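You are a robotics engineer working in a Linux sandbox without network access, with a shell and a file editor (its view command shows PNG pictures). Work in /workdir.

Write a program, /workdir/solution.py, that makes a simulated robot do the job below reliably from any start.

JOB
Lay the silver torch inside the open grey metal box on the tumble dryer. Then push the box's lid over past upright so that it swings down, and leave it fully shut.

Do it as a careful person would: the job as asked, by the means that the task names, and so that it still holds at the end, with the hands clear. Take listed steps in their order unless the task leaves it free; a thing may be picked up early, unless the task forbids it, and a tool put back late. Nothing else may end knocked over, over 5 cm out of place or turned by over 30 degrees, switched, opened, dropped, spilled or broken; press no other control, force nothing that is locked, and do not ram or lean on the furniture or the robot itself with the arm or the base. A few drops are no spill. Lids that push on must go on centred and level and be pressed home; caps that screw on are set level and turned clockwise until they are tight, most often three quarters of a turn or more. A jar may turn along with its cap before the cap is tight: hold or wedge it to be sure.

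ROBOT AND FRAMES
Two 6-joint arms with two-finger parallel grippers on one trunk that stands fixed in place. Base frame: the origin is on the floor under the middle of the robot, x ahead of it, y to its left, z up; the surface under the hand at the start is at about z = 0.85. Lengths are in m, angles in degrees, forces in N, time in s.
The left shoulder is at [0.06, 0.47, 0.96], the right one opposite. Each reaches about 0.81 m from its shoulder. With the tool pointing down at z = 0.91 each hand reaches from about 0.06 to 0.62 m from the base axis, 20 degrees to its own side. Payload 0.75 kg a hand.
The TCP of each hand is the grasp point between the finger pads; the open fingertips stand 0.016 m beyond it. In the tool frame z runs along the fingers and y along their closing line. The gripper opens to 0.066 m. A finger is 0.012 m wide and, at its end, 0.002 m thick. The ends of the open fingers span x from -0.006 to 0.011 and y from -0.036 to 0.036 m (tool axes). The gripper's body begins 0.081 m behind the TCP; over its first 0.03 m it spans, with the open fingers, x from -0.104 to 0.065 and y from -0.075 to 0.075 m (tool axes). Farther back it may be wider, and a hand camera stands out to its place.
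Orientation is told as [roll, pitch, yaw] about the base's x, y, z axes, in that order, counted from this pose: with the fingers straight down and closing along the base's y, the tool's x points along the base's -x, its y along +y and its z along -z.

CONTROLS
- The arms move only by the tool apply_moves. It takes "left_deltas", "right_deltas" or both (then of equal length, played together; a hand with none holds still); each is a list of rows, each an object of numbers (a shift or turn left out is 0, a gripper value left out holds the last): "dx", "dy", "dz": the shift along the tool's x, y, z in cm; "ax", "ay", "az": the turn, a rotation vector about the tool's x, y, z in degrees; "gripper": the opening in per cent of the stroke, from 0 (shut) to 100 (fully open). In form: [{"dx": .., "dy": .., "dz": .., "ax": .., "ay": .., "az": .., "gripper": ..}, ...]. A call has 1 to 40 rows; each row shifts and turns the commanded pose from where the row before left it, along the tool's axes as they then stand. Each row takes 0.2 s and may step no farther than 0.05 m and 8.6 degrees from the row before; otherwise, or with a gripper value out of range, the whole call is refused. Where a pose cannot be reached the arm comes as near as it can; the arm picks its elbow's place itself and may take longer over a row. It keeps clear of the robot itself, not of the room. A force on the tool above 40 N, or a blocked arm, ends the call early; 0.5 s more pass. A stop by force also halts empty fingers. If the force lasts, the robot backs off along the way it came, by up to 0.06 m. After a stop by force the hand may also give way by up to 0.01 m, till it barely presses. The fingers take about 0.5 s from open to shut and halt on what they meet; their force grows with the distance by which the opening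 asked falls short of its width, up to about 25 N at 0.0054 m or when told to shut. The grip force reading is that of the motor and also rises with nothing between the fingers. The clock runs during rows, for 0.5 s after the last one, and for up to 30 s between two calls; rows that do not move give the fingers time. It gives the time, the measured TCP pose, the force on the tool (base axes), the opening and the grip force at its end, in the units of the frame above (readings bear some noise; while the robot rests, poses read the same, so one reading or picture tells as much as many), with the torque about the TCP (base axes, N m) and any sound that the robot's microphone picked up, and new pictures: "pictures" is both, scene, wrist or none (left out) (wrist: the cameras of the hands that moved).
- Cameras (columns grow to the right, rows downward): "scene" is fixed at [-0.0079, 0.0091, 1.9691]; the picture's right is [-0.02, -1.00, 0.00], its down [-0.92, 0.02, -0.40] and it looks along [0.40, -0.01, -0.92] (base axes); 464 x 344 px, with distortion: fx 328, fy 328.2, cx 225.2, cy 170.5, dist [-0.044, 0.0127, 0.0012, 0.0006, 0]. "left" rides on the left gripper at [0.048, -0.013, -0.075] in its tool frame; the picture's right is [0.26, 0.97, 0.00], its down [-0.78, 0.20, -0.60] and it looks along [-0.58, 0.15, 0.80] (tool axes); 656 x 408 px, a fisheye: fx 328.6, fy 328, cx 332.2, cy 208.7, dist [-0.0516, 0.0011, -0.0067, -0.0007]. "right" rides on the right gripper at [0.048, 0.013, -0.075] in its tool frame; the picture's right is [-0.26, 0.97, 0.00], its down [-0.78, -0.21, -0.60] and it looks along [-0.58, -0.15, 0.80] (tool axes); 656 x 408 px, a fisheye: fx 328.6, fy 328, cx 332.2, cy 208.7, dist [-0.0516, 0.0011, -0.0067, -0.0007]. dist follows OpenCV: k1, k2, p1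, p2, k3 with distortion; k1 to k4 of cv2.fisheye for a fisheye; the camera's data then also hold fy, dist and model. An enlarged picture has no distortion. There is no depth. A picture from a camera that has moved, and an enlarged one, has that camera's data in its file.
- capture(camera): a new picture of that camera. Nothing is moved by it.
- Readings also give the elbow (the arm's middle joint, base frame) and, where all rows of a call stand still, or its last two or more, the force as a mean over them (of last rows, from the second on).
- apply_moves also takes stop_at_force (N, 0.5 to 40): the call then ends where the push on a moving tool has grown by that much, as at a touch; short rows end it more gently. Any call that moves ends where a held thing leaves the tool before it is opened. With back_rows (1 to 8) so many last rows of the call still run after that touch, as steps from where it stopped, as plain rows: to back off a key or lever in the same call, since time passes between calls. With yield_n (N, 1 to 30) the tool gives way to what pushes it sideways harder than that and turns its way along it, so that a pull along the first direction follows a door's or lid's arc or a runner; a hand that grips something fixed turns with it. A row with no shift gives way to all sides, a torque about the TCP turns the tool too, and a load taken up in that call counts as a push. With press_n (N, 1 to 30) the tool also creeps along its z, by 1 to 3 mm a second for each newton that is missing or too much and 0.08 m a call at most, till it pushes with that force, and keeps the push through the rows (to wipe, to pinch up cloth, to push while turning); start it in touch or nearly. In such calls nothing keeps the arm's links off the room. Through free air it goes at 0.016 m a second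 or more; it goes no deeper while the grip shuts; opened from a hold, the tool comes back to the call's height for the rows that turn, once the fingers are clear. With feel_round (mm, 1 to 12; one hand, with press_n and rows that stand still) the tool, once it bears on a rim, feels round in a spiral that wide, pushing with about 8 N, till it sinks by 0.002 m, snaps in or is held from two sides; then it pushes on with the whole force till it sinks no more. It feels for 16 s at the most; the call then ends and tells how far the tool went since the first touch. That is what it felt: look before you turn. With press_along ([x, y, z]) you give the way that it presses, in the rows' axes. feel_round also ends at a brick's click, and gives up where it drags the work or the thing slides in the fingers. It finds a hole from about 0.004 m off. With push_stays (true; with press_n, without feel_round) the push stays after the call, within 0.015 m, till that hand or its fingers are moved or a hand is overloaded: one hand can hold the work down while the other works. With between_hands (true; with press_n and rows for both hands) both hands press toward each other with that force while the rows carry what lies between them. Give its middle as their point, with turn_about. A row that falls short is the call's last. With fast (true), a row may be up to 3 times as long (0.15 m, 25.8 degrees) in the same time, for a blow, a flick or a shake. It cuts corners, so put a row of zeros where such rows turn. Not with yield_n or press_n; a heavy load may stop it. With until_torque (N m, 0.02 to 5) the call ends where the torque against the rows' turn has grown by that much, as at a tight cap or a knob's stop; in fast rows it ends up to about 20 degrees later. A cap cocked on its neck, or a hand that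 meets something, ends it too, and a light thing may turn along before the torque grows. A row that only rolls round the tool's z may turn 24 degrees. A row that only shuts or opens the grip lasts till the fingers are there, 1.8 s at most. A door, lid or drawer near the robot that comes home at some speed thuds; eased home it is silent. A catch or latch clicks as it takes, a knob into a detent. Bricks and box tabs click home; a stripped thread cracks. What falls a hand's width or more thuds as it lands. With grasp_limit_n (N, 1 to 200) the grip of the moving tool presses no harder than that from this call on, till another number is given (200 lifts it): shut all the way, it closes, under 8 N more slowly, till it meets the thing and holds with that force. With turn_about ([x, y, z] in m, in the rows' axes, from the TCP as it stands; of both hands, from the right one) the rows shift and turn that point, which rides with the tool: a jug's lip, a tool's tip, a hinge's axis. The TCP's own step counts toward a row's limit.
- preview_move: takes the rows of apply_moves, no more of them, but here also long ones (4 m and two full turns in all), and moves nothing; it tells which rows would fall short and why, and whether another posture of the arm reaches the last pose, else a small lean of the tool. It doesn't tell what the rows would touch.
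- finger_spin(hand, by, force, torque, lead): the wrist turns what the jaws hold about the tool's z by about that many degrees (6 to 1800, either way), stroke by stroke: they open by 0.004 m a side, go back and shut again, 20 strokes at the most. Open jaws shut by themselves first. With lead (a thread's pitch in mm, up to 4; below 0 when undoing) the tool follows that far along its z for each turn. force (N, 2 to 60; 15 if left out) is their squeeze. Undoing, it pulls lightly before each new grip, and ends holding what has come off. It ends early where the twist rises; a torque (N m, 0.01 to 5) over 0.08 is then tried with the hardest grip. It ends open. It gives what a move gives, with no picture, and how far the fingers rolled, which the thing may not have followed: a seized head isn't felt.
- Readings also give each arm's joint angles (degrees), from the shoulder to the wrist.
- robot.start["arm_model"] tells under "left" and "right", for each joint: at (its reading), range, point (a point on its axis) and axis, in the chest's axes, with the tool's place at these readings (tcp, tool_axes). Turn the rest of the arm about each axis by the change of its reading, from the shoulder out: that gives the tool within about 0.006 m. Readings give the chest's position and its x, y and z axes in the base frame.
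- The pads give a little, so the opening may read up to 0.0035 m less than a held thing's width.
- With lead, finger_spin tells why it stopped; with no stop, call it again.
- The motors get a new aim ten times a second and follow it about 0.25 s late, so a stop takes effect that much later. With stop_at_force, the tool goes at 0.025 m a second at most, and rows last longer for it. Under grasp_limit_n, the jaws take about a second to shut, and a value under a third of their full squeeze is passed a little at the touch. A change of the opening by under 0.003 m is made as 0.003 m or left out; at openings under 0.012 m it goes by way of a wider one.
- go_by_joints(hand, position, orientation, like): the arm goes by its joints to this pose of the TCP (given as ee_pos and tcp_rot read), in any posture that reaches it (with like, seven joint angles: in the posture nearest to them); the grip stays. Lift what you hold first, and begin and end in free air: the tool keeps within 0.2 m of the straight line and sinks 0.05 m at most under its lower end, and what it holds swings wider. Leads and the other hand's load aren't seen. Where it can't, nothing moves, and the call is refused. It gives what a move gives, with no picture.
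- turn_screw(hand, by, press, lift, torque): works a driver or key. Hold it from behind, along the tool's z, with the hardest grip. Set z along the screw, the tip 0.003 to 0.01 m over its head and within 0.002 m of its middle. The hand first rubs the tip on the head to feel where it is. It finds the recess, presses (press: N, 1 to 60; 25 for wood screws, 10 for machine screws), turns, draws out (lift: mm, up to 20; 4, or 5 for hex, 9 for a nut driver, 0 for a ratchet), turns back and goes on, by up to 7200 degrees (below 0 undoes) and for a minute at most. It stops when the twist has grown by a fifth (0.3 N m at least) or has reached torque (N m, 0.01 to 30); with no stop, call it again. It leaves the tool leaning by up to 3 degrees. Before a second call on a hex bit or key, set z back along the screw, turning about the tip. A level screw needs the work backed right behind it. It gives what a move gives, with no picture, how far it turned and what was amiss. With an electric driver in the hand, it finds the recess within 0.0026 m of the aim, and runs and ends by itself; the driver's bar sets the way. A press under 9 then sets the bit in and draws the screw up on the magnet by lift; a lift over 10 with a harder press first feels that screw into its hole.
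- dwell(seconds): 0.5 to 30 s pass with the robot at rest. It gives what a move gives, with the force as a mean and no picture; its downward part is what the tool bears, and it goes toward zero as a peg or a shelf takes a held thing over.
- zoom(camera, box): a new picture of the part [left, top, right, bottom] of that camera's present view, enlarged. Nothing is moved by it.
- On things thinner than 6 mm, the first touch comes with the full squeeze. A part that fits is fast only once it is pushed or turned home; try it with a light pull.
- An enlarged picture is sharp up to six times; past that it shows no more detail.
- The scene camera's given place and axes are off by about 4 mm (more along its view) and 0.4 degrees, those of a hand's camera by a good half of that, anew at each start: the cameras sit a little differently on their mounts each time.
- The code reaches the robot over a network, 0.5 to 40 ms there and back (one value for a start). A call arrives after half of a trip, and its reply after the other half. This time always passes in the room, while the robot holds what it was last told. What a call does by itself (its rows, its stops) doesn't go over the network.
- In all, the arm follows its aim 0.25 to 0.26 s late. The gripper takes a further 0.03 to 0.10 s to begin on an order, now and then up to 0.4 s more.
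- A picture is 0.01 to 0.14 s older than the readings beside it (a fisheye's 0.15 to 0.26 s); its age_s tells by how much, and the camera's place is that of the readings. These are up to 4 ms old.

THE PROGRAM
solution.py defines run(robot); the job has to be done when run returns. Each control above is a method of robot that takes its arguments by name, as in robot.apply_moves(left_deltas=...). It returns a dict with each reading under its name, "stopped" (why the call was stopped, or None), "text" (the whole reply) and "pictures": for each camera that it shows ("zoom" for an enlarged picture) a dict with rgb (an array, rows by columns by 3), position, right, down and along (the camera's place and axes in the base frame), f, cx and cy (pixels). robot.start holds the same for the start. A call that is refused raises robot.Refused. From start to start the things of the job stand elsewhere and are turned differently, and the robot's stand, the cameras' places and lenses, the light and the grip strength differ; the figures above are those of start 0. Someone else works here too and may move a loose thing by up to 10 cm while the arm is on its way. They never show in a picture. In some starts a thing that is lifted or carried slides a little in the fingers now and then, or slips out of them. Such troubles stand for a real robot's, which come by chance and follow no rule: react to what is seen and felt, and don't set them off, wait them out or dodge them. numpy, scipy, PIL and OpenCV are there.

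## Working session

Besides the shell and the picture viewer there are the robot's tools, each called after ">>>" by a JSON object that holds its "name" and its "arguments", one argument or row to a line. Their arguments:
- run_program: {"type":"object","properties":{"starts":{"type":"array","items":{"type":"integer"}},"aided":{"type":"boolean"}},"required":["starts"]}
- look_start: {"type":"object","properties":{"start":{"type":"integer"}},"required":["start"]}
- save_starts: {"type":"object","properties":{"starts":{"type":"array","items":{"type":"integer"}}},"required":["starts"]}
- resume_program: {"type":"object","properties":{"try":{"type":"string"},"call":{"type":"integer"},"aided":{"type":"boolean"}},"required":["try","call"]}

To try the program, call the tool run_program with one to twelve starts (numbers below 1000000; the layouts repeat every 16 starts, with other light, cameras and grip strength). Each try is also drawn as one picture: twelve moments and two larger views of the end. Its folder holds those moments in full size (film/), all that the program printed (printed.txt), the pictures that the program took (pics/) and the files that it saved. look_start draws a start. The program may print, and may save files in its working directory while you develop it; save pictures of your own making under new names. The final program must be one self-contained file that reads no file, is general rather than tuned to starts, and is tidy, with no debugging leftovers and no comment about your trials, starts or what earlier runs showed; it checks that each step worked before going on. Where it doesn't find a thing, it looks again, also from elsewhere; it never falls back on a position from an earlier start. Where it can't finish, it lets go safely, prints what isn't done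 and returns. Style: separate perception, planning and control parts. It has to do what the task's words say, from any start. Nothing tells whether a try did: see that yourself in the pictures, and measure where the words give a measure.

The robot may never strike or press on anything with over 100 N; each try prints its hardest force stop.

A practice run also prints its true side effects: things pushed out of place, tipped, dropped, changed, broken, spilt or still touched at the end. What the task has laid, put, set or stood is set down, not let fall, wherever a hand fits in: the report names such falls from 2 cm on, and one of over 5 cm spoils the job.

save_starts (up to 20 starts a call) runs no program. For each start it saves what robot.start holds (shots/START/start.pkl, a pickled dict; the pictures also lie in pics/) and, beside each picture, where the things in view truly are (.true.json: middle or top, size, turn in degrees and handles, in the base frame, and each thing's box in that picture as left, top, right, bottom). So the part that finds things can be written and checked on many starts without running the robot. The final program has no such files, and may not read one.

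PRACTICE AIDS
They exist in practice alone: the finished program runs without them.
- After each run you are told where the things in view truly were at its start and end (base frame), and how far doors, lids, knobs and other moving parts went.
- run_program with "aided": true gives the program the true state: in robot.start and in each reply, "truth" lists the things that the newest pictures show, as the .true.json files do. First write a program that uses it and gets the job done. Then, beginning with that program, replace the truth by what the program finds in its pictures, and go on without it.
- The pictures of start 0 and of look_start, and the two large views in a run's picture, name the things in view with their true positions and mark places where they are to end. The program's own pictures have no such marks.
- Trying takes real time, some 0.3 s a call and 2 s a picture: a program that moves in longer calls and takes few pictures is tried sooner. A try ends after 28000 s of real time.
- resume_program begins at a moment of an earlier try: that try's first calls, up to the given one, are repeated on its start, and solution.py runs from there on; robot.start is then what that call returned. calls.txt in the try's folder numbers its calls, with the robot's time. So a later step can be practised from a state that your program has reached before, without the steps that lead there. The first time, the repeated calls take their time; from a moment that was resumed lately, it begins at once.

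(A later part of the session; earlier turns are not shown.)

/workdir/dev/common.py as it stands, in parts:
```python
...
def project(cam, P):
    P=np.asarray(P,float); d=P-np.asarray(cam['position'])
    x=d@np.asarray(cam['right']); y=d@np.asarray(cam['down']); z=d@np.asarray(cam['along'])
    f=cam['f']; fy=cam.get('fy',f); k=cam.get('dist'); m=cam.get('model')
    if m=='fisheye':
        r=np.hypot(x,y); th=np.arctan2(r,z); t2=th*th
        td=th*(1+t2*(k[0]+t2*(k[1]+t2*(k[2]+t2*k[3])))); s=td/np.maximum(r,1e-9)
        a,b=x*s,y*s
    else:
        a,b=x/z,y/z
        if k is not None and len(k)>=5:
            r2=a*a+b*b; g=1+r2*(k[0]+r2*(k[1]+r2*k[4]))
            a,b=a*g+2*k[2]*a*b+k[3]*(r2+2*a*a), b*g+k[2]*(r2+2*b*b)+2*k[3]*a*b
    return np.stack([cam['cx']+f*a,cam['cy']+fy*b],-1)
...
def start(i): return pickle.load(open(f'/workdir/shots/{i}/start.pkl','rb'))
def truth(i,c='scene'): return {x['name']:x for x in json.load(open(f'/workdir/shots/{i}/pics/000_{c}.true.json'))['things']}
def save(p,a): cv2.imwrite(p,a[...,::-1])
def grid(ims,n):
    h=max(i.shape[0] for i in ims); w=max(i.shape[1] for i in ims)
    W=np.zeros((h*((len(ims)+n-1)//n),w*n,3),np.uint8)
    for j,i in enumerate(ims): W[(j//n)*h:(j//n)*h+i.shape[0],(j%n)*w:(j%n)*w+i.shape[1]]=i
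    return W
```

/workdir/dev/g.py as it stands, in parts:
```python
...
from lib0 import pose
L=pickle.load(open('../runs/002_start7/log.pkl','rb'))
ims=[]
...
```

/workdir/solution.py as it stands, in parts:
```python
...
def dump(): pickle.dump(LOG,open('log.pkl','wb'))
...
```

View /tmp/a.png

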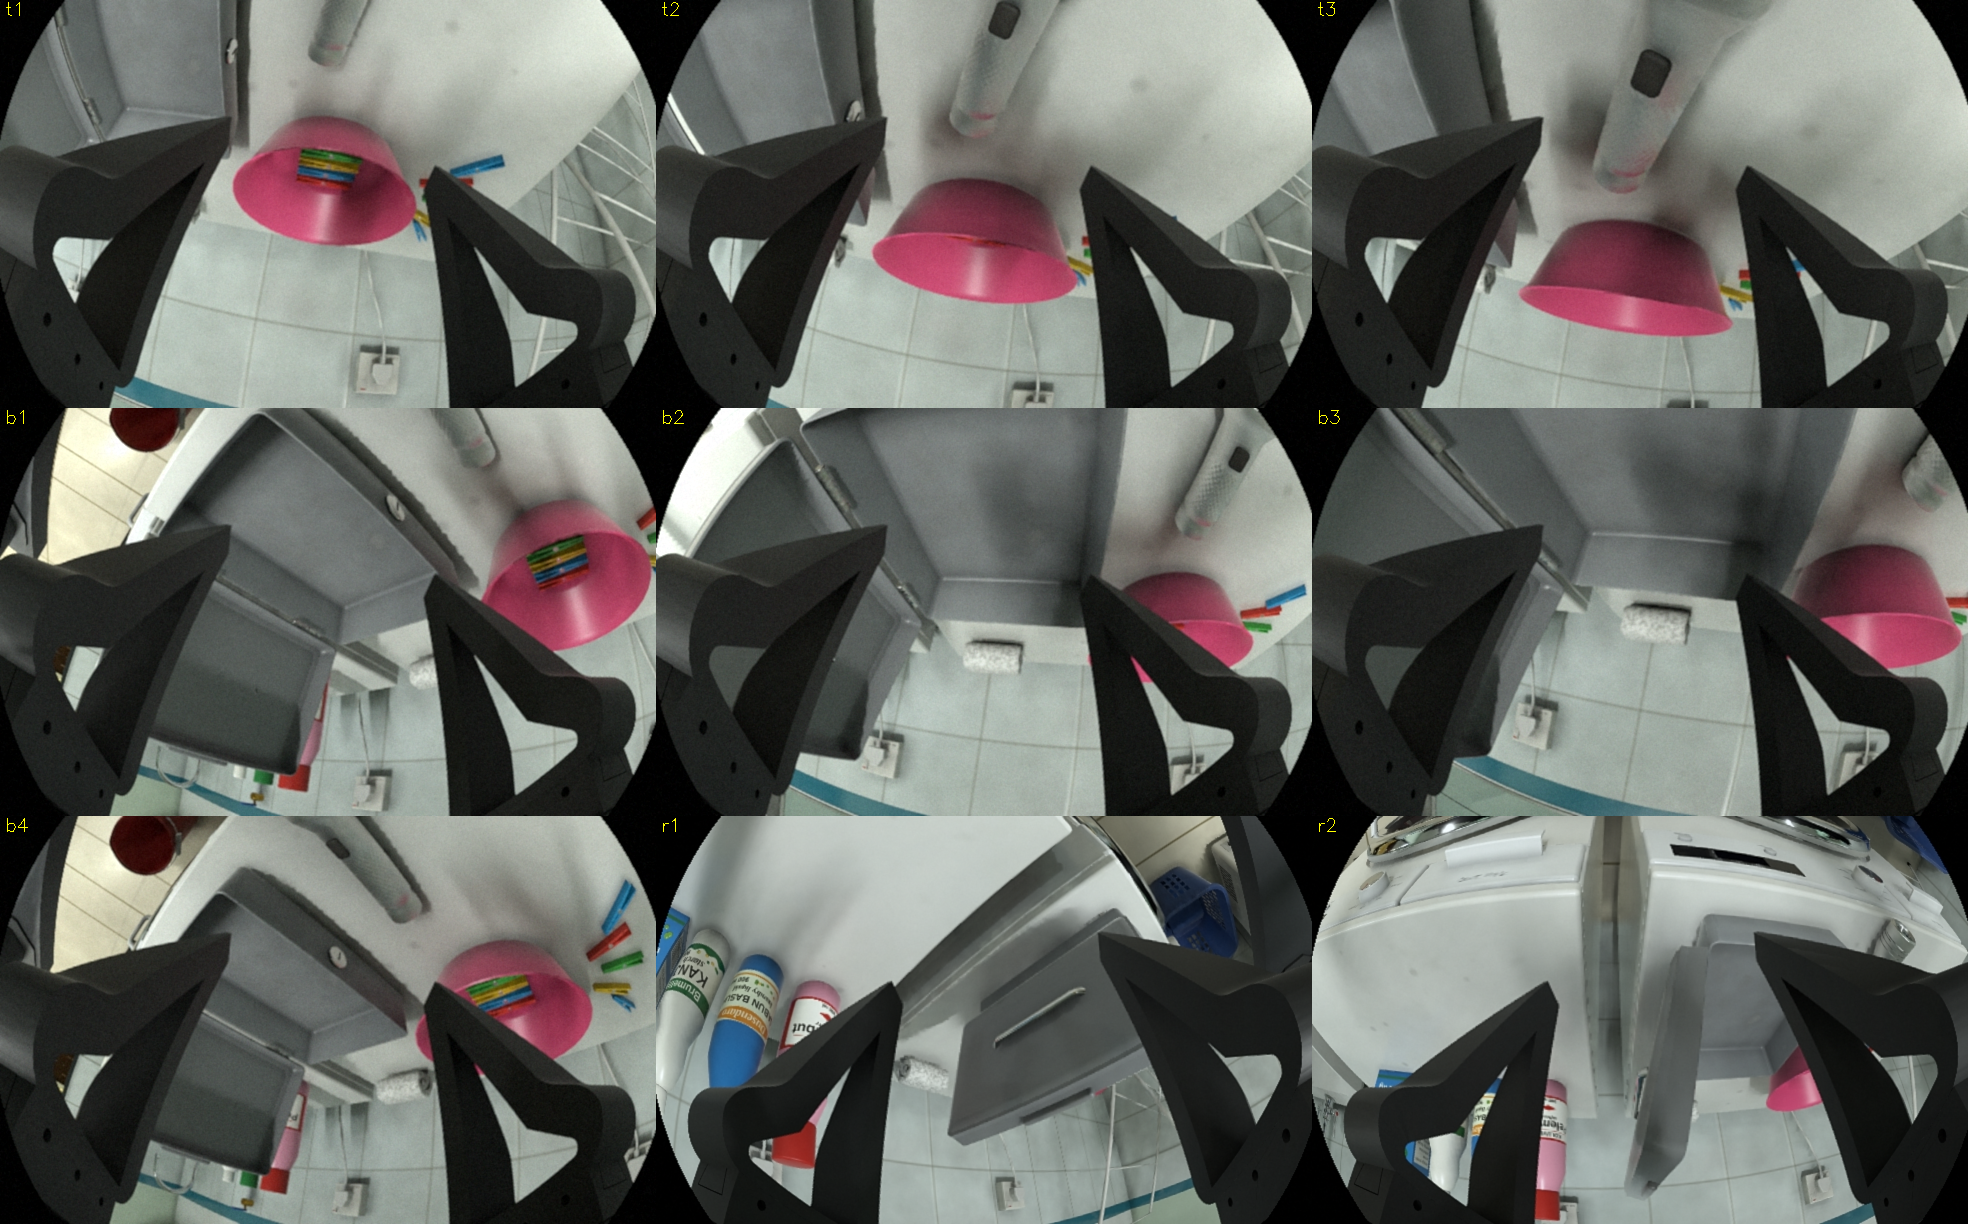

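```bash
cd /workdir/dev; cat > ov.py <<'E'
from common import *
def boxlines(b,yaw=0,lid=105,LH=0.027):
    hx,hy,H=0.125,0.084,0.053
    def rect(z,hx=hx,hy=hy): 
        c=[(hx,hy,z),(-hx,hy,z),(-hx,-hy,z),(hx,-hy,z)]; return [(c[i],c[(i+1)%4]) for i in range(4)]
    segs=np.array(rect(0)+rect(H))
    l=np.array(rect(0.054)+rect(0.054+LH)+[((x,y,0.054),(x,y,0.054+LH)) for x in(hx,-hx) for y in (hy,-hy)])
    a=np.radians(lid);Rx=np.array([[1,0,0],[0,np.cos(a),-np.sin(a)],[0,np.sin(a),np.cos(a)]]);pv=np.array([0,-0.086,0.054])
    segs=np.concatenate([segs,(l-pv)@Rx.T+pv])
    c,s=np.cos(np.radians(yaw)),np.sin(np.radians(yaw))
    return segs@np.array([[c,-s,0],[s,c,0],[0,0,1]]).T+[b[0],b[1],0.85]
def draw(cam,segs,sc=1,col=(255,255,0),im=None):
    if im is None: im=cv2.resize(cam['rgb'],None,fx=sc,fy=sc,interpolation=cv2.INTER_CUBIC)
    for a,b in segs:
        P=a+np.linspace(0,1,20)[:,None]*(b-a)
        uv=(project(cam,P)+0.5)*sc-0.5
        for u in uv: cv2.circle(im,(int(round(u[0])),int(round(u[1]))),1,col,-1)
    return im
if __name__=='__main__':
    ims=[]
    for s in (11,0):
        L=pickle.load(open(f'../runs/003_start{s}/log.pkl','rb'))
        b=truth(s)['cash box']['top']
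        ims.append(draw(L[1][3]['pictures']['zoom'],boxlines(b),1.45))
        for tag,p,R,rep in L:
            if tag in('b4','r1'): ims.append(draw(list(rep['pictures'].values())[0],boxlines(b),1))
    save('/tmp/a.png',grid(ims,3))
E
python ov.py
```

```text
(no output)
```

View /tmp/a.png

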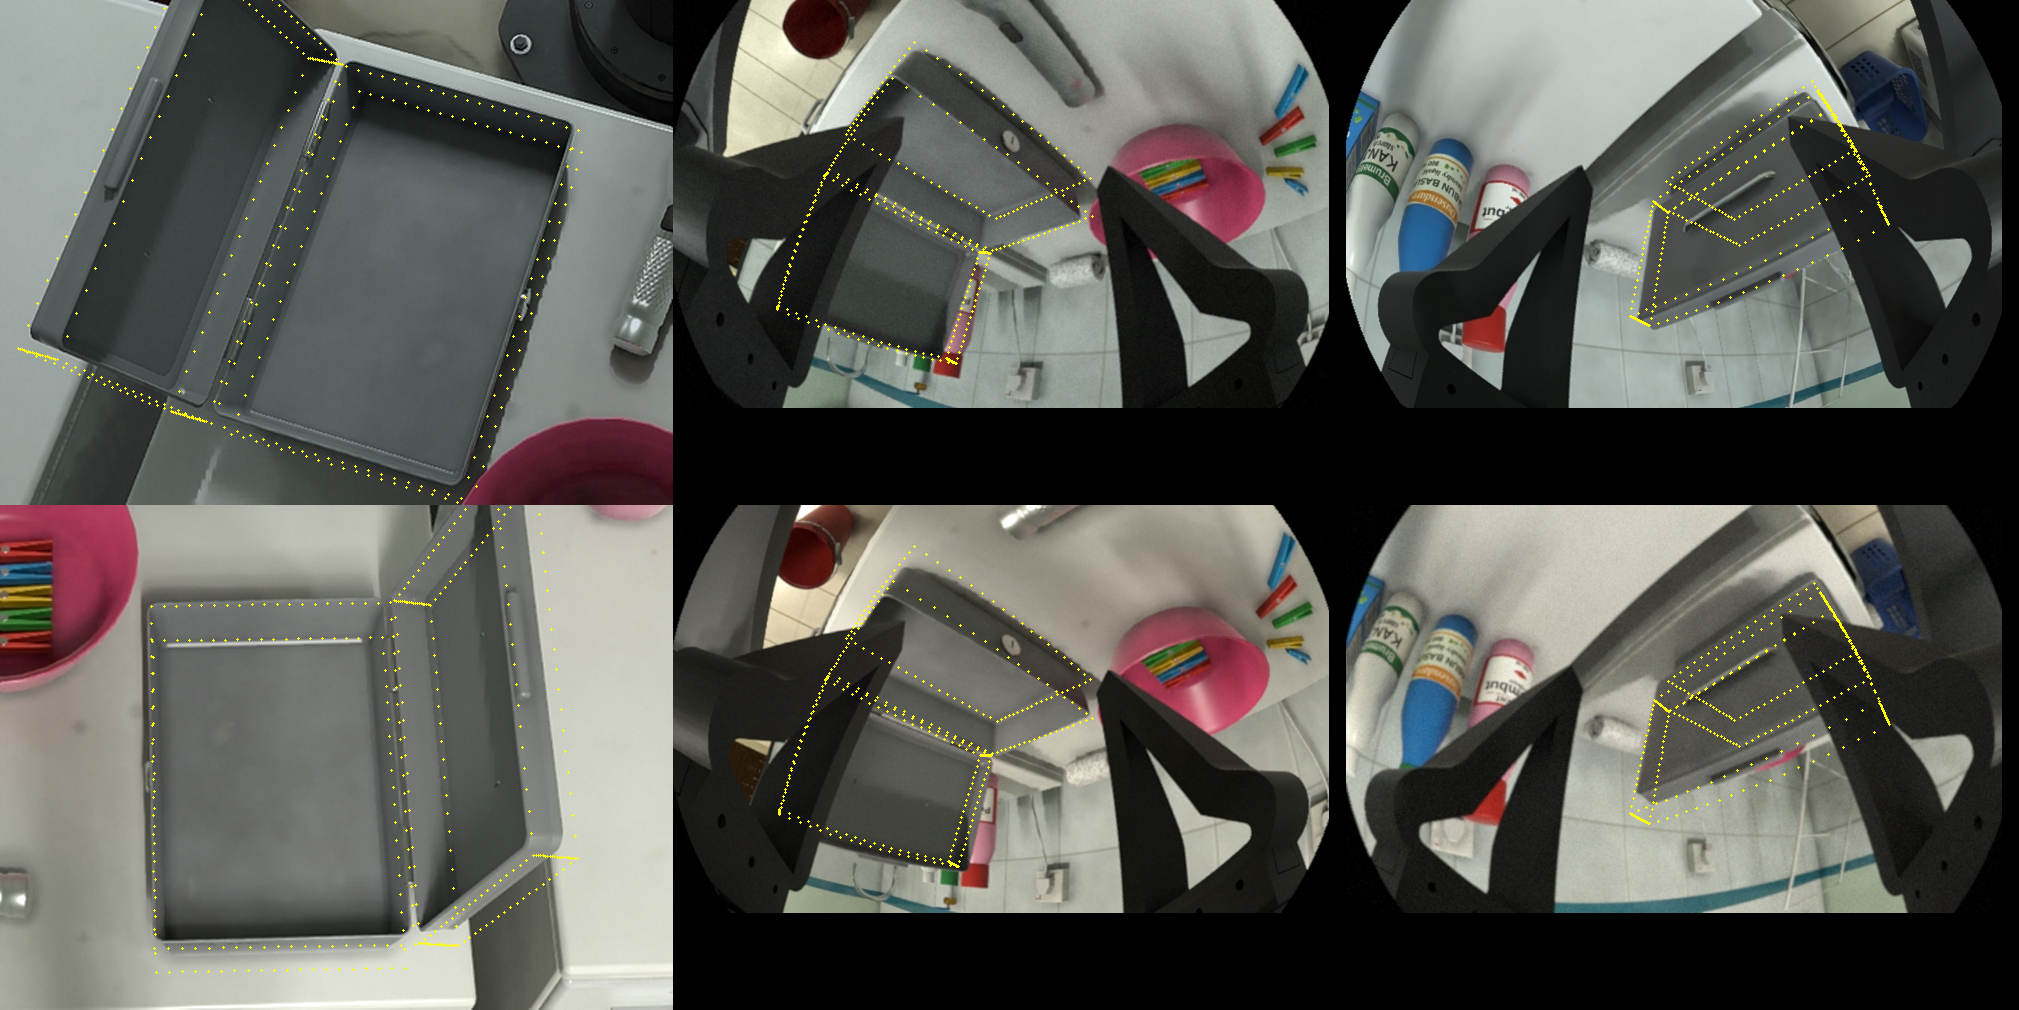

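```bash
cd /workdir/dev; cat > feas.py <<'E'
import numpy as np, itertools
from scipy.spatial.transform import Rotation as Rot
from scipy.optimize import differential_evolution
R0=np.diag([-1.,1,-1])
def hand_pts(w,side=-1):
    P=[]
    for s in(1,-1):
        for f in np.linspace(0,1,6):
            z=0.016-f*0.071
            for x in(-0.006-0.021*f,0.011+0.019*f):
                P.append((x,s*(w/2+0.002+0.028*f),z))
        for x in(-0.022,0.022):
            for y in np.linspace(0.0,0.075,5): P.append((x,s*y,-0.076))
    for x,z in((0.052,-0.074),(0.066,-0.085),(0.042,-0.08)):
        for y in(-0.01,0.01): P.append((x,side*0.013+y,z))
    for x,z in((-0.1,-0.097),(-0.112,-0.12),(-0.065,-0.11)):
        for y in(-0.022,0.022): P.append((x,y,z))
    return np.array(P)
def wall(P,b):
    q=np.abs(P[:,:2]-b)-[0.124,0.083]
    d=np.abs(np.linalg.norm(np.maximum(q,0),axis=1)+np.minimum(q.max(1),0))
    return np.hypot(d,np.maximum(P[:,2]-0.903,0))-0.001
H=hand_pts(0.045)
def ev(v,b,headnear,pr=False):
    t,sg,psi,rho,x,y=v
    A=Rot.from_euler('xz',[rho,psi],degrees=True).as_matrix()
    R=A@Rot.from_euler('y',-t,degrees=True).as_matrix()@R0
    c=np.array([b[0]+x,b[1]+y,0.872]); u=A[:,0]*(-1 if headnear else 1)
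    p=c+u*sg+A[:,2]*0.005
    d=np.linalg.norm(p-0.2*R[:,2]-[0.06,0.47,0.96])
    P=H@R.T+p
    m1=wall(P,b).min()
    e=[c+u*0.0835+k*0.022*np.cross(u,[0,0,1]) for k in(1,-1)]+[c-u*0.0835+k*0.018*np.cross(u,[0,0,1]) for k in(1,-1)]
    m2=-(np.abs(np.array(e)[:,:2]-b)-[0.122,0.081]).max()
    fl=P[:,2].min()-0.854
    cam=P[P.shape[0]-12:-6]; s=(cam-c)@u; m3=(np.linalg.norm(cam-c-s[:,None]*u,axis=1)-(0.022 if headnear else 0.018)).min()
    if pr: print(b,headnear,np.round(v,3),'d %.3f hand %.3f torch %.3f floor %.3f cam %.3f'%(d,m1,m2,fl,m3))
    return -min(m1,m2,m3+0.008)+5*max(0,d-0.592)+5*max(0,-fl)
for b in [(0.545,-0.059),(0.545,-0.009),(0.495,-0.059),(0.445,-0.059)]:
    for hn in(0,1):
        r=differential_evolution(ev,[(0,50),(-0.035,0.0),(-50,10),(-20,20),(-.05,.05),(-.05,.05)],args=(np.array(b),hn),seed=0,maxiter=120,tol=1e-4)
        ev(r.x,np.array(b),hn,True)
E
python feas.py
```

```text
[ 0.545 -0.059] 0 [ 4.2664e+01 -0.0000e+00 -3.0142e+01 -2.2950e+00 -7.0000e-03 -7.0000e-03] d 0.592 hand 0.013 torch 0.013 floor 0.003 cam 0.005
[ 0.545 -0.059] 1 [ 4.0062e+01 -1.5000e-02 -3.8098e+01 -4.4610e+00 -2.5000e-02 -2.0000e-03] d 0.592 hand 0.014 torch 0.014 floor 0.002 cam 0.006
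[ 0.545 -0.009] 0 [ 3.7108e+01 -0.0000e+00 -2.0184e+01  1.8810e+00  6.0000e-03 -9.0000e-03] d 0.592 hand 0.023 torch 0.023 floor 0.003 cam 0.015
[ 0.545 -0.009] 1 [ 3.4196e+01 -1.7000e-02 -2.5769e+01 -3.3400e-01 -1.4000e-02 -5.0000e-03] d 0.592 hand 0.023 torch 0.023 floor 0.003 cam 0.015
[ 0.495 -0.059] 0 [ 2.207e+01 -3.500e-02 -4.555e+00 -9.845e+00 -1.600e-02 -5.000e-03] d 0.592 hand 0.022 torch 0.022 floor 0.000 cam 0.036
[ 0.495 -0.059] 1 [ 3.5650e+01 -1.8000e-02 -2.9135e+01 -7.5000e-01 -1.7000e-02 -4.0000e-03] d 0.592 hand 0.021 torch 0.021 floor 0.003 cam 0.013
[ 0.445 -0.059] 0 [ 1.7903e+01 -3.5000e-02 -9.3170e+00 -6.5970e+00 -7.0000e-03 -1.6000e-02] d 0.592 hand 0.030 torch 0.030 floor 0.002 cam 0.042
[ 0.445 -0.059] 1 [ 3.1052e+01 -1.3000e-02 -1.9746e+01  2.7500e-01 -8.0000e-03 -8.0000e-03] d 0.592 hand 0.028 torch 0.028 floor 0.004 cam 0.020
```

```bash
cd /workdir/dev; cat > tp.py <<'E'
from common import *
ims=[]
for run,s,k in (('002_start7',7,2),('003_start11',11,2),('003_start0',0,2)):
    L=pickle.load(open(f'../runs/{run}/log.pkl','rb'))
    cam=L[k][3]['pictures']['zoom']; t=truth(s)['torch']; c=np.array(t['centre']); a=np.radians(t['yaw'])
    u=np.array([np.cos(a),np.sin(a),0]); v=np.cross(c-cam['position'],u); v/=np.linalg.norm(v)
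    r=0.0002
    V,U=np.meshgrid(np.arange(-0.04,0.04,r),np.arange(-0.11,0.11,r),indexing='ij')
    uv=project(cam,c+U[...,None]*u+V[...,None]*v).astype(np.float32)
    im=cv2.remap(cam['rgb'],uv[...,0],uv[...,1],cv2.INTER_CUBIC)
    for t in range(-10,11):
        x=int((t/100+0.11)/r); cv2.line(im,(x,0),(x,40),(255,0,0),1);cv2.line(im,(x,360),(x,400),(255,0,0),1); cv2.putText(im,str(t),(x+2,12),0,0.4,(0,0,255))
    for t in range(-3,4):
        y=int((t/100+0.04)/r); 
        for x in range(0,1100,25): cv2.circle(im,(x,y),1,(255,0,0),-1)
    ims.append(im)
save('/tmp/a.png',grid(ims,1))
E
python tp.py
```

```text
(no output)
```

View /tmp/a.png

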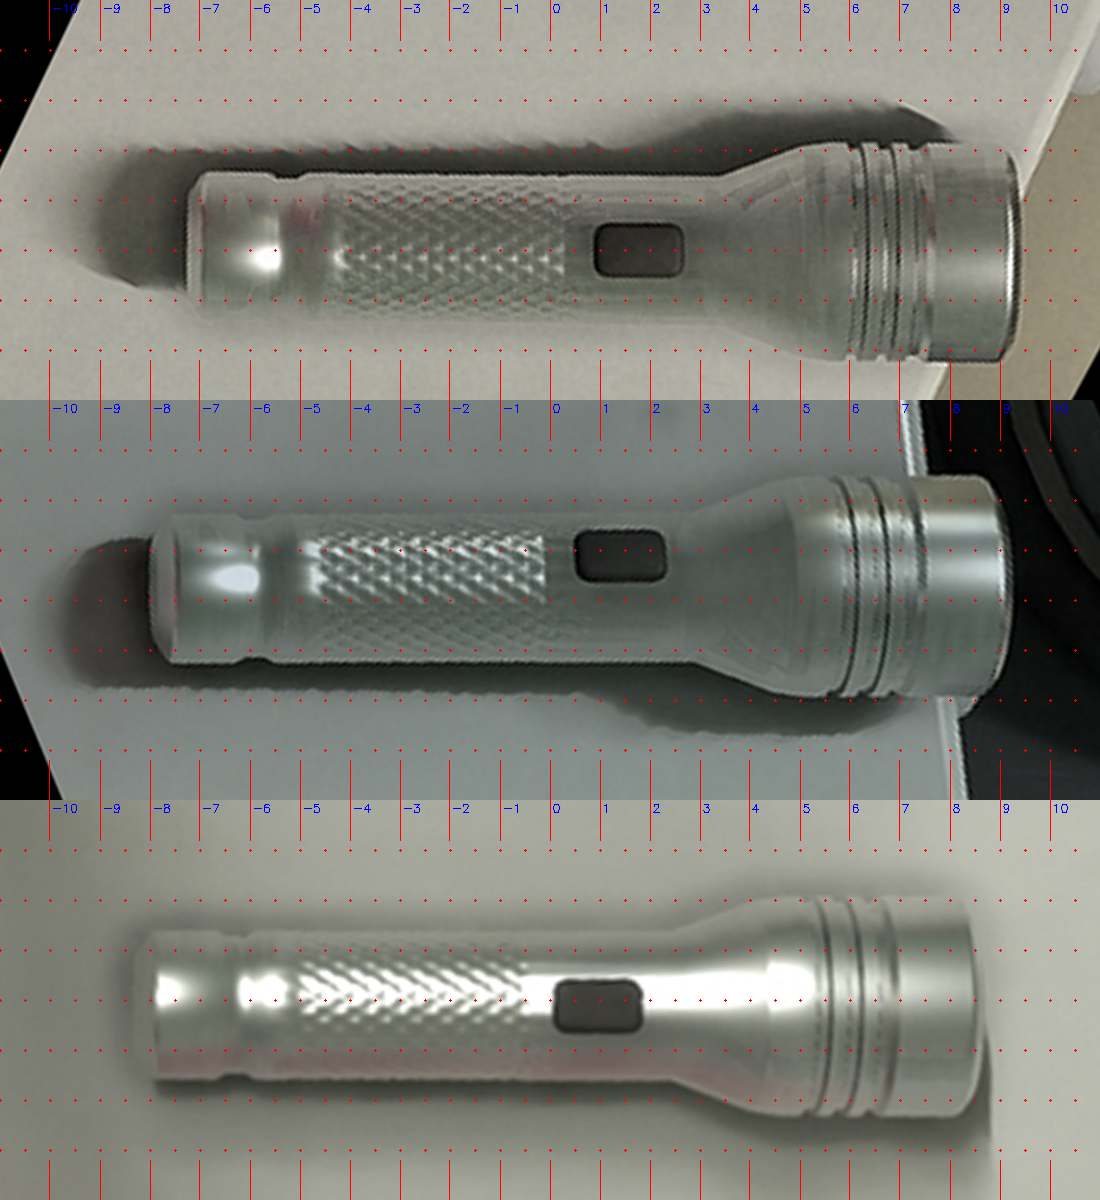

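```bash
cd /workdir/dev; mkdir -p src; cat > src/1_geometry.py <<'E'
"""Lay the torch in the open box on the dryer, then tip the box's lid shut.

The file has four parts: geometry, perception, planning and control. The scene
camera finds the things, the hand cameras place them against the fingers, the left
hand moves the torch and the right hand pushes the lid. Units: metres and degrees.
"""
from dataclasses import dataclass, replace

import cv2
import numpy as np

# ======================================================================================
# Geometry: shapes of the things and of the hand, and shared mathematics
# ======================================================================================

TOP_Z = 0.85
UP = np.array([0.0, 0.0, 1.0])
TOOL_DOWN = np.diag([-1.0, 1.0, -1.0])
STROKE = 0.066

# Box frame: x along the hinge, y from the hinge to the lock, origin under its middle.
BOX_HALF = np.array([0.125, 0.084])
BOX_HEIGHT = 0.053
BOX_FLOOR = 0.004
BOX_WALL = 0.002
HINGE = np.array([0.0, -0.086, 0.054])
LID_DEPTH = 0.024
LID_OPEN = 105.0

# Torch frame: x along its axis towards the head, z towards the switch.
TORCH_STATIONS = np.array([-0.083, 0.023, 0.045, 0.083])
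TORCH_RADII = np.array([0.015, 0.015, 0.022, 0.022])
TORCH_SLOPE = 3.2
TORCH_AXIS_HEIGHT = 0.0195
SWITCH_SPAN = (0.0, 0.018)
SWITCH_HALF_WIDTH = 0.0055


def rot(axis, degrees):
    """Rotation matrices about axis 0, 1 or 2, for a number or an array of angles."""
    angle = np.radians(np.asarray(degrees, float))
    i, j = (axis + 1) % 3, (axis + 2) % 3
    matrix = np.zeros(angle.shape + (3, 3))
    matrix[..., axis, axis] = 1
    matrix[..., i, i] = matrix[..., j, j] = np.cos(angle)
    matrix[..., j, i] = np.sin(angle)
    matrix[..., i, j] = -np.sin(angle)
    return matrix


def wrap(degrees):
    return (degrees + 180.0) % 360.0 - 180.0


def norm(vectors):
    return np.linalg.norm(vectors, axis=-1)


def unit(vectors):
    return vectors / np.maximum(norm(vectors), 1e-12)[..., None]


def vec(*parts):
    return np.stack(np.broadcast_arrays(*parts), -1).astype(float)


def rotation_vector(matrix):
    return np.degrees(cv2.Rodrigues(matrix)[0].ravel())


@dataclass(frozen=True)
class Frame:
    """A rigid placement, or a batch of them along leading axes."""
    origin: np.ndarray
    axes: np.ndarray

    def __call__(self, points):
        return points @ np.swapaxes(self.axes, -1, -2) + self.origin[..., None, :]

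    def __matmul__(self, inner):
        shift = (self.axes @ inner.origin[..., None])[..., 0]
        return Frame(self.origin + shift, self.axes @ inner.axes)

    def inverse(self):
        back = np.swapaxes(self.axes, -1, -2)
        return Frame(-(back @ self.origin[..., None])[..., 0], back)

    def shifted(self, shift):
        return Frame(self.origin + shift, self.axes)

    @property
    def heading(self):
        return np.degrees(np.arctan2(self.axes[..., 1, 0], self.axes[..., 0, 0]))


def tool_axes(yaw, pitch, roll):
    """Tool pointing down, then pitched towards the heading `yaw` and rolled about it."""
    return rot(2, yaw) @ rot(0, roll) @ rot(1, -np.asarray(pitch)) @ TOOL_DOWN


def tool_angles(axes):
    """The yaw, pitch and roll of tool_axes."""
    m = axes @ TOOL_DOWN
    return np.degrees([np.arctan2(-m[0, 1], m[1, 1]), np.arctan2(m[2, 0], m[2, 2]),
                       np.arcsin(m[2, 1])])


def lying_torch(x, y, heading, ground=TOP_Z):
    return Frame(vec(x, y, ground + TORCH_AXIS_HEIGHT), rot(2, heading) @ rot(1, -TORCH_SLOPE))


def standing_box(x, y, heading):
    return Frame(vec(x, y, TOP_Z), rot(2, heading))


def lid_frame(angle):
    """The lid in the box frame; at angle 0 its points have their box coordinates."""
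    turn = rot(0, angle)
    return Frame(HINGE - turn @ HINGE, turn)


def torch_radius(station):
    return np.interp(station, TORCH_STATIONS, TORCH_RADII)


def maximise(score, mean, spread, rounds=25, count=400):
    """Cross-entropy search. `score` rates an array of parameter rows at once."""
    random = np.random.default_rng(0)
    mean, root = np.asarray(mean, float), np.diag(np.asarray(spread, float))
    best, best_value = mean, -np.inf
    for _ in range(rounds):
        rows = mean + random.standard_normal((count, len(mean))) @ root.T
        rows[0] = best
        values = score(rows)
        elite = rows[np.argsort(-values)[:count // 8]]
        best, best_value = elite[0], values.max()
        scatter = (elite - mean).T @ (elite - mean) / len(elite)
        root = np.linalg.cholesky(0.75 * scatter + 0.25 * root @ root.T)
        mean = elite.mean(0)
    return best, best_value


E
cat > src/3_planning.py <<'E'
# ======================================================================================
# Planning: where the hands go
# ======================================================================================

SHOULDER = {"left": np.array([0.06, 0.47, 0.96]), "right": np.array([0.06, -0.47, 0.96])}
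UPPER_ARM, FOREARM, HAND_LENGTH = 0.306, 0.300, 0.200
REACH = 0.592           # shoulder to wrist, with the elbow still a little bent
WRIST_BEND = (22.0, 120.0)
WRIST_ROLL = 150.0
AMPLE = 0.025           # clearance beyond this earns nothing
GRIP_RISE = 0.005       # the TCP's height over the torch's axis
RELEASE_WIDTH = 0.046


def hand_outline(width):
    """Points on the hand's outside in the tool frame: (fingers, body, hand camera)."""
    fingers = [(x, side * (width / 2 + 0.002 + 0.028 * f), 0.016 - 0.071 * f)
               for side in (-1, 1) for f in np.linspace(0, 1, 6)
               for x in (-0.006 - 0.021 * f, 0.011 + 0.019 * f)]
    rail = [(x, y, -0.076) for x in (-0.022, 0.022) for y in np.linspace(-0.075, 0.075, 9)]
    housing = [(x, y, z) for x, z in ((-0.1, -0.097), (-0.112, -0.12), (-0.065, -0.11))
               for y in (-0.022, 0.022)]
    wrist = [(x, y, z) for x in (-0.035, 0.035) for y in (-0.035, 0.035) for z in (-0.14, -0.2)]
    camera = [(x, y, z) for x, z in ((0.052, -0.074), (0.066, -0.085), (0.042, -0.08))
              for y in (-0.023, 0.0, 0.023)]
    return np.array(fingers), np.array(rail + housing + wrist), np.array(camera)


def wrist_offset(side, tool):
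    return tool.origin - HAND_LENGTH * tool.axes[..., 2] - SHOULDER[side]


def strain(side, tool):
    """0 for a pose that the arm takes with ease, else how far it is off, roughly in metres."""
    wrist = wrist_offset(side, tool)
    span = norm(wrist)
    out, elbow_axis = unit(wrist), unit(np.cross(UP, wrist))
    cosine = (span ** 2 + FOREARM ** 2 - UPPER_ARM ** 2) / (2 * span * FOREARM)
    droop = np.arccos(np.clip(cosine, -1, 1))[..., None]
    forearm = out * np.cos(droop) + np.cross(elbow_axis, out) * np.sin(droop)
    pointing = tool.axes[..., 2]
    bend_axis = unit(np.cross(forearm, pointing))
    bend = np.degrees(np.arccos(np.clip((forearm * pointing).sum(-1), -1, 1)))
    roll = np.degrees(np.arccos(np.clip((bend_axis * tool.axes[..., 1]).sum(-1), -1, 1)))
    twist = np.degrees(np.arccos(np.clip((bend_axis * elbow_axis).sum(-1), -1, 1)))
    excess = (np.maximum(WRIST_BEND[0] - bend, 0) + np.maximum(bend - WRIST_BEND[1], 0)
              + np.maximum(roll - WRIST_ROLL, 0) + np.maximum(twist - 90, 0))
    return np.maximum(span - REACH, 0) + 0.001 * excess


def leaned_into_reach(side, tool):
    """The same TCP, with the wrist leaned towards the shoulder as far as reach demands."""
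    for _ in range(60):
        wrist = wrist_offset(side, tool)
        if norm(wrist) <= REACH:
            break
        lean = unit(np.cross(tool.axes[:, 2], wrist)) * np.radians(0.5)
        tool = Frame(tool.origin, cv2.Rodrigues(lean)[0] @ tool.axes)
    return tool


def block_distance(points, centre, half):
    beyond = np.abs(points - centre) - half
    return norm(np.maximum(beyond, 0)) + np.minimum(beyond.max(-1), 0)


def clearance(points, scene):
    """The least distance from the points to the box's walls, its lid and the clutter."""
    local = scene.box.inverse()(points)
    aside = np.abs(block_distance(local[..., :2], 0, BOX_HALF - BOX_WALL / 2)) - BOX_WALL / 2
    least = np.hypot(aside, np.maximum(local[..., 2] - BOX_HEIGHT, 0))
    in_lid = lid_frame(scene.lid).inverse()(local)
    lid = block_distance(in_lid, UP * (HINGE[2] + LID_DEPTH / 2), (*BOX_HALF, LID_DEPTH / 2))
    least = np.minimum(least, lid)
    for x, y, radius, height in scene.clutter:
        beyond = vec(norm(points[..., :2] - (x, y)) - radius, points[..., 2] - TOP_Z - height)
        least = np.minimum(least, norm(np.maximum(beyond, 0)) + np.minimum(beyond.max(-1), 0))
    return least.min(-1)


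def torch_clearance(points, torch):
    local = torch.inverse()(points)
    radial = norm(local[..., 1:]) - torch_radius(local[..., 0])
    axial = np.maximum(np.abs(local[..., 0]) - TORCH_STATIONS[-1], 0)
    return np.where(axial > 0, np.hypot(np.maximum(radial, 0), axial), radial).min(-1)


def room_in_box(torch, box):
    """How far the torch's sides are inside the box's walls; below 0 where they are not."""
    ends = (box.inverse() @ torch)(vec(TORCH_STATIONS[[0, -1]], 0, 0))
    along = unit(ends[..., 1, :2] - ends[..., 0, :2])[..., None, ::-1]
    extent = np.abs(ends[..., :2]) + np.abs(along) * TORCH_RADII[[0, -1], None]
    return (BOX_HALF - BOX_WALL - extent).min((-1, -2))


def lowest_point(torch):
    centres = torch(vec(TORCH_STATIONS, 0, 0))[..., 2]
    level = norm(torch.axes[..., :2, 0])[..., None]
    return (centres - TORCH_RADII * level).min(-1)


def grip_on(station, pitch, facing):
    """The torch in the tool frame, for fingers at `station` that point to the head
    (facing 0) or to the tail (facing 180)."""
    tool = Frame(vec(station, 0, GRIP_RISE), tool_axes(facing, pitch, 0))
    return tool.inverse()


def laying_pose(grip, box, x, y, yaw, roll, tip):
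    """The tool pose that rests the held torch on the box's floor at x, y of the box frame.
    `tip` is how far the torch then is from its natural slope."""
    axis = TOOL_DOWN @ grip.axes[..., :, 0:1]
    forward = np.sign(axis[..., 0, 0])
    rise = np.degrees(np.arcsin(axis[..., 2, 0])) * forward
    axes = tool_axes(yaw, forward * TORCH_SLOPE - rise + tip, roll)
    torch = Frame(box(vec(x, y, 0)[..., None, :])[..., 0, :], axes @ grip.axes)
    torch = torch.shifted(vec(0, 0, box.origin[2] + BOX_FLOOR - lowest_point(torch)))
    return torch @ grip.inverse()


def rate_laying(side, grip, scene, rows):
    x, y, yaw, roll, tip = rows.T
    tool = laying_pose(grip, scene.box, x, y, yaw, roll, tip)
    outline = tool(np.vstack(hand_outline(RELEASE_WIDTH)))
    hand = clearance(outline, scene)
    room = room_in_box(tool @ grip, scene.box)
    scrape = np.maximum(scene.box.origin[2] + BOX_FLOOR - outline[..., 2].min(-1), 0)
    margin = np.minimum(np.minimum(hand, room), AMPLE) + 0.05 * (hand + room)
    return margin - 5 * strain(side, tool) - 2 * scrape - 2e-5 * roll ** 2 - 4e-4 * tip ** 2


def rate_grasp(side, grip, scene):
    tool = scene.torch @ grip.inverse()
    fingers, body, camera = (tool(part) for part in hand_outline(STROKE))
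    around = clearance(np.concatenate([fingers, body, camera], -2), scene)
    over_torch = torch_clearance(camera, scene.torch) + 0.008
    margin = np.minimum(np.minimum(around, over_torch), AMPLE)
    above = tool.shifted(0.06 * UP - 0.04 * tool.axes[..., 2])
    return margin - 5 * strain(side, tool) - strain(side, above)


def outward_heading(side, point):
    away = point - SHOULDER[side]
    return np.degrees(np.arctan2(away[1], away[0]))


def laying_guess(side, box):
    """Start and spread of the search for x, y, yaw, roll and tip."""
    outward = outward_heading(side, box.origin)
    lengthwise = outward + wrap(2 * (box.heading - outward)) / 2
    return [0, 0, (lengthwise + outward) / 2, 0, 0], [0.015, 0.015, 20, 4, 1]


def plan_grasp(side, scene):
    """The grip that leaves the most room both at the pick and in the box, and its rating."""
    mean, spread = laying_guess(side, scene.box)
    options = []
    for facing in (0, 180):
        def rate(rows):
            station, pitch = rows[:, 0], rows[:, 1]
            grip = grip_on(np.clip(station, -0.035, 0.0), np.clip(pitch, -25, 48), facing)
            pick, lay = rate_grasp(side, grip, scene), rate_laying(side, grip, scene, rows[:, 2:])
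            return (np.minimum(pick, lay) + 0.2 * (pick + lay)
                    - 12 * (station + 0.012) ** 2 - 4e-6 * (pitch - 15) ** 2)

        row, rating = maximise(rate, [-0.012, 20] + mean, [0.008, 15] + spread, 30, 300)
        options.append((rating, grip_on(np.clip(row[0], -0.035, 0.0), np.clip(row[1], -25, 48), facing)))
    rating, grip = max(options, key=lambda option: option[0])
    return grip, rating


def plan_laying(side, grip, scene):
    """The tool pose that lays the held torch in the box, and its rating."""
    row, rating = maximise(lambda rows: rate_laying(side, grip, scene, rows),
                           *laying_guess(side, scene.box), 30, 300)
    return laying_pose(grip, scene.box, *row), rating


E
cat > tplan.py <<'E'
from common import *
import time
exec(open('src/1_geometry.py').read()); exec(open('src/3_planning.py').read())
from types import SimpleNamespace as NS
for i in range(16):
    T=truth(i); t=T['torch']; b=T['cash box']['top']
    sc=NS(box=standing_box(b[0],b[1],0),lid=105,torch=lying_torch(*t['centre'][:2],t['yaw']),clutter=[(b[0]+0.165,b[1]+0.195,0.1,0.075)])
    t0=time.time(); g,r=plan_grasp('left',sc); tool=sc.torch@g.inverse(); lay,r2=plan_laying('left',g,sc)
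    o=np.vstack(hand_outline(0.046))
    print(i,'%.3f %.3f'%(r,r2),'s %.3f'%g.inverse().origin[0],np.round(tool_angles(tool.axes)),np.round(tool_angles(lay.axes)),np.round(lay.origin-[*b[:2],0],3),'pick %.3f hand %.3f room %.3f d %.3f'%(rate_grasp('left',g,sc),clearance(lay(o),sc),room_in_box(lay@g,sc.box),norm(wrist_offset('left',lay))),'%.1fs'%(time.time()-t0))
E
python tplan.py
```

```text
0 0.035 0.027 s -0.012 [84. 22.  0.] [-19.  22.  -1.] [-0.027 -0.006  0.878] pick 0.025 hand 0.025 room 0.025 d 0.592 2.0s
1 0.036 0.028 s -0.012 [-139.   18.    0.] [-0. 18. -0.] [-0.012  0.007  0.878] pick 0.025 hand 0.028 room 0.040 d 0.574 2.0s
2 0.036 0.028 s -0.012 [-110.   20.    0.] [-0. 20. -1.] [-0.012  0.005  0.878] pick 0.025 hand 0.027 room 0.040 d 0.592 2.2s
3 0.036 0.028 s -0.012 [68. 18.  0.] [-0. 18. -0.] [-0.012  0.007  0.878] pick 0.025 hand 0.028 room 0.040 d 0.564 2.2s
4 0.029 0.022 s -0.011 [-120.   32.   -0.] [-28.  33.  -5.] [-0.008 -0.014  0.879] pick 0.022 hand 0.021 room 0.021 d 0.592 2.0s
5 0.035 0.027 s -0.012 [-80.  22.   0.] [-19.  22.  -1.] [-0.027 -0.006  0.878] pick 0.025 hand 0.025 room 0.025 d 0.592 2.0s
6 0.034 0.025 s -0.011 [36. 25.  0.] [-17.  26.  -7.] [-0.027 -0.01   0.879] pick 0.025 hand 0.023 room 0.023 d 0.592 2.2s
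7 0.036 0.028 s -0.012 [20. 12. -0.] [ 0. 12. -0.] [0.012 0.007 0.878] pick 0.025 hand 0.029 room 0.040 d 0.564 2.4s
8 0.030 0.021 s -0.009 [-129.   27.    0.] [-19.  28.  -9.] [-0.028 -0.01   0.879] pick 0.025 hand 0.021 room 0.021 d 0.592 2.3s
9 0.035 0.027 s -0.012 [-87.  22.   0.] [-19.  22.  -1.] [-0.027 -0.006  0.878] pick 0.025 hand 0.025 room 0.025 d 0.592 2.2s
10 0.035 0.027 s -0.012 [-68.  22.   0.] [-19.  22.  -1.] [-0.027 -0.006  0.878] pick 0.025 hand 0.025 room 0.025 d 0.592 2.3s
11 0.015 0.017 s -0.000 [-6. 45. -0.] [-31.  46.   1.] [-0.004 -0.01   0.879] pick 0.015 hand 0.016 room 0.016 d 0.592 2.1s
12 0.036 0.028 s -0.012 [-43.  20.   0.] [-12.  21.  -1.] [-0.013 -0.002  0.878] pick 0.025 hand 0.026 room 0.038 d 0.592 2.2s
13 0.036 0.028 s -0.012 [-166.   13.   -0.] [ 0. 13. -1.] [0.012 0.006 0.878] pick 0.025 hand 0.029 room 0.040 d 0.592 2.3s
14 0.008 0.023 s -0.015 [18. 26.  0.] [-19.  27.  -4.] [-0.033 -0.007  0.879] pick 0.003 hand 0.022 room 0.022 d 0.592 2.2s
15 0.015 0.017 s -0.000 [-4. 45. -0.] [-31.  46.   1.] [-0.004 -0.01   0.879] pick 0.015 hand 0.016 room 0.016 d 0.592 2.1s
```

```bash
cd /workdir/dev; cat > src/4_arm.py <<'E'
# ======================================================================================
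# Control: moving the arms and doing the job step by step
# ======================================================================================

class Arm:
    """Turns poses into rows of apply_moves and keeps track of the arm's aim."""

    def __init__(self, robot, side):
        self.robot, self.side = robot, side
        self.reply = robot.start
        self.aim = self.home = self.pose

    @property
    def pose(self):
        roll, pitch, yaw = self.reply[f"{self.side}_tcp_rot"]
        axes = rot(2, yaw) @ rot(1, pitch) @ rot(0, roll) @ TOOL_DOWN
        return Frame(np.array(self.reply[f"{self.side}_ee_pos"]), axes)

    @property
    def width(self):
        return self.reply[f"{self.side}_grip_width"]

    def path(self, start, goal, step):
        """Poses from start to goal; the yaw goes the way that the wrist's roll allows."""
        ends = []
        for tool in (start, goal):
            angles, outward = tool_angles(tool.axes), outward_heading(self.side, tool.origin)
            angles[0] = outward + wrap(angles[0] - outward)
            ends.append(angles)
        count = int(np.ceil(max(norm(goal.origin - start.origin) / step,
                                np.abs(ends[1] - ends[0]).sum() / 6, 1)))
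        poses = [Frame(start.origin + f * (goal.origin - start.origin),
                       tool_axes(*(ends[0] + f * (ends[1] - ends[0]))))
                 for f in np.arange(1, count + 1) / count]
        return [leaned_into_reach(self.side, pose) for pose in poses]

    def move(self, *goals, step=0.025, **options):
        """Go through the goals. False if the robot stopped or fell short on the way."""
        rows = []
        for goal in goals:
            for pose in self.path(self.aim, goal, step):
                rows += rows_between(self.aim, pose)
                self.aim = pose
        return self.play(rows + [{"dx": 0.0}], **options)

    def play(self, rows, **options):
        for first in range(0, len(rows), 40):
            self.reply = self.robot.apply_moves(
                **{f"{self.side}_deltas": rows[first:first + 40]}, **options)
            if self.reply["stopped"] or "out of reach" in self.reply["text"]:
                self.aim = self.pose
                return False
        return True

    def set_opening(self, width):
        return self.play([{"gripper": 100 * width / STROKE}, {"dx": 0.0}, {"dx": 0.0}])

    def picture(self):
        self.reply = {**self.reply, **self.robot.capture(camera=self.side)}
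        return self.reply["pictures"][self.side]


def rows_between(start, goal):
    """Rows of apply_moves, each short enough, that lead from one pose to another."""
    change = start.inverse() @ goal
    turn = rotation_vector(change.axes)
    count = int(np.ceil(max(norm(change.origin) / 0.045, norm(turn) / 8, 1)))
    back = cv2.Rodrigues(np.radians(-turn / count))[0]
    shift, rows = 100 * change.origin / count, []
    for _ in range(count):
        values = map(float, [*shift, *turn / count])
        rows.append(dict(zip(("dx", "dy", "dz", "ax", "ay", "az"), values)))
        shift = back @ shift
    return rows


E
cat > devlog.py <<'E'

import pickle as _pk
class _Spy:
    def __init__(s, r):
        s._r = r; s.start = r.start; s.Refused = r.Refused; s.log = [('start', {}, r.start, {})]; s.notes = {}
    def __getattr__(s, n):
        f = getattr(s._r, n)
        def g(**k):
            rep = f(**k); s.log.append((n, k, rep, dict(s.notes))); s.notes.clear()
            extra = [l for l in rep['text'].split('\n') if not l.startswith(('time', 'left_', 'right_', 'chest', 'right joints', 'left joints'))]
            if n == 'apply_moves' and (extra or rep['stopped']): print('   !', len(s.log) - 1, rep.get('time'), rep['stopped'], extra)
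            return rep
        return g
_run = run
def run(robot):
    spy = _Spy(robot)
    try: _run(spy)
    finally: _pk.dump(spy.log, open('log.pkl', 'wb'))
E
cat > aided1.py <<'E'
from types import SimpleNamespace as NS
def zoom(robot,c,half):
    cam=robot.start['pictures']['scene']; d=np.array(c)-cam['position']; z=d@cam['along']
    u=cam['cx']+cam['f']*(d@cam['right'])/z,cam['cy']+cam['f']*(d@cam['down'])/z; r=cam['f']*half/z
    return robot.zoom(camera='scene',box=[int(max(0,u[0]-r*4/3)),int(max(0,u[1]-r)),int(min(464,u[0]+r*4/3)),int(min(344,u[1]+r))])
def st(tag,a,rep=None):
    e=a.pose.origin-a.aim.origin
    t=[x for x in (rep or {}).get('truth',[]) if x['name']=='torch']
    ins=''
    if t:
        loc=a.pose.inverse()(np.array([t[0]['centre']]))[0]; ins=f"torch {t[0]['centre']} {t[0]['yaw']} {t[0]['tilt']} in tool {np.round(loc*1000)}"
    print(f'{tag:6s}',np.round(a.pose.origin,3),'e',np.round(e*1000).astype(int),'F',np.round(a.reply[a.side+'_force']).astype(int),'w',a.width,ins)
def run(robot):
    S=NS(clutter=[])
    def upd(rep):
        for x in rep.get('truth',[]):
            if x['name']=='torch': S.torch=lying_torch(*x['centre'][:2],x['yaw'])
            if x['name']=='cash box' and 'top' in x: S.box=standing_box(*x['top'][:2],x['yaw']-180)
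            if x['name']=='cash box lid': S.lid=x['now']
    def pic(a,tag):
        robot.notes['tag']=tag; a.picture(); st(tag,a,a.reply); upd(a.reply)
    def zm(tag,c,h):
        robot.notes['tag']=tag; upd(zoom(robot,c,h))
    upd(robot.start)
    L,R=Arm(robot,'left'),Arm(robot,'right')
    b=S.box.origin
    zm('wide',b+[0,0.14,0.02],0.27); zm('box',b+[0,-0.04,0.06],0.19); zm('torch',S.torch.origin,0.12)
    for k in range(3):
        before=S.torch
        grip,_=plan_grasp('left',S); tool=S.torch@grip.inverse()
        back=lambda d: tool.shifted(d*0.6*UP-d*0.45*tool.axes[:,2])
        L.move(back(0.17),back(0.09)); pic(L,'look')
        if norm(S.torch.origin-before.origin)>0.004: print('MOVED'); continue
        L.move(back(0.045)); pic(L,'pre')
        if norm(S.torch.origin-before.origin)>0.004: print('MOVED'); continue
        break
    L.move(tool,step=0.012); pic(L,'at')
    L.set_opening(0); pic(L,'grip')
    L.move(tool.shifted(0.095*UP),step=0.015); pic(L,'lift')
    lay,_=plan_laying('left',grip,S)
    L.move(lay.shifted(0.095*UP)); st('carry',L)
    L.move(lay.shifted(0.065*UP),step=0.012); pic(L,'hover'); zm('hoverz',b+[0,0,0.06],0.19)
    L.move(lay.shifted(0.02*UP),step=0.012); pic(L,'low')
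    for h in (0.008,0.002,-0.004,-0.01):
        L.move(lay.shifted(h*UP),step=0.006); st('dn%d'%(h*1000),L)
    pic(L,'down')
    L.set_opening(RELEASE_WIDTH); pic(L,'open')
    L.move(lay.shifted(0.1*UP),step=0.015); pic(L,'up')
    L.move(L.home.shifted(-0.0*UP)); L.set_opening(STROKE); zm('inbox',b+[0,-0.04,0.06],0.19)
    R.set_opening(0)
    at=lambda y,z: Frame(S.box(np.array([[-0.06,y,z]]))[0],tool_axes(S.box.heading+65,45,0))
    R.move(at(-0.25,0.27),at(-0.21,0.195)); pic(R,'behind')
    for y in (-0.14,-0.11,-0.08,-0.06,-0.04,-0.02):
        R.move(at(y,0.195),step=0.012); pic(R,'push'); print('lid',S.lid)
    R.move(at(-0.1,0.25),R.home); zm('shut',b+[0,-0.04,0.06],0.19); print('lid',S.lid)
E
cat src/1_geometry.py src/3_planning.py src/4_arm.py aided1.py devlog.py > ../solution.py
```

```text
(no output)
```

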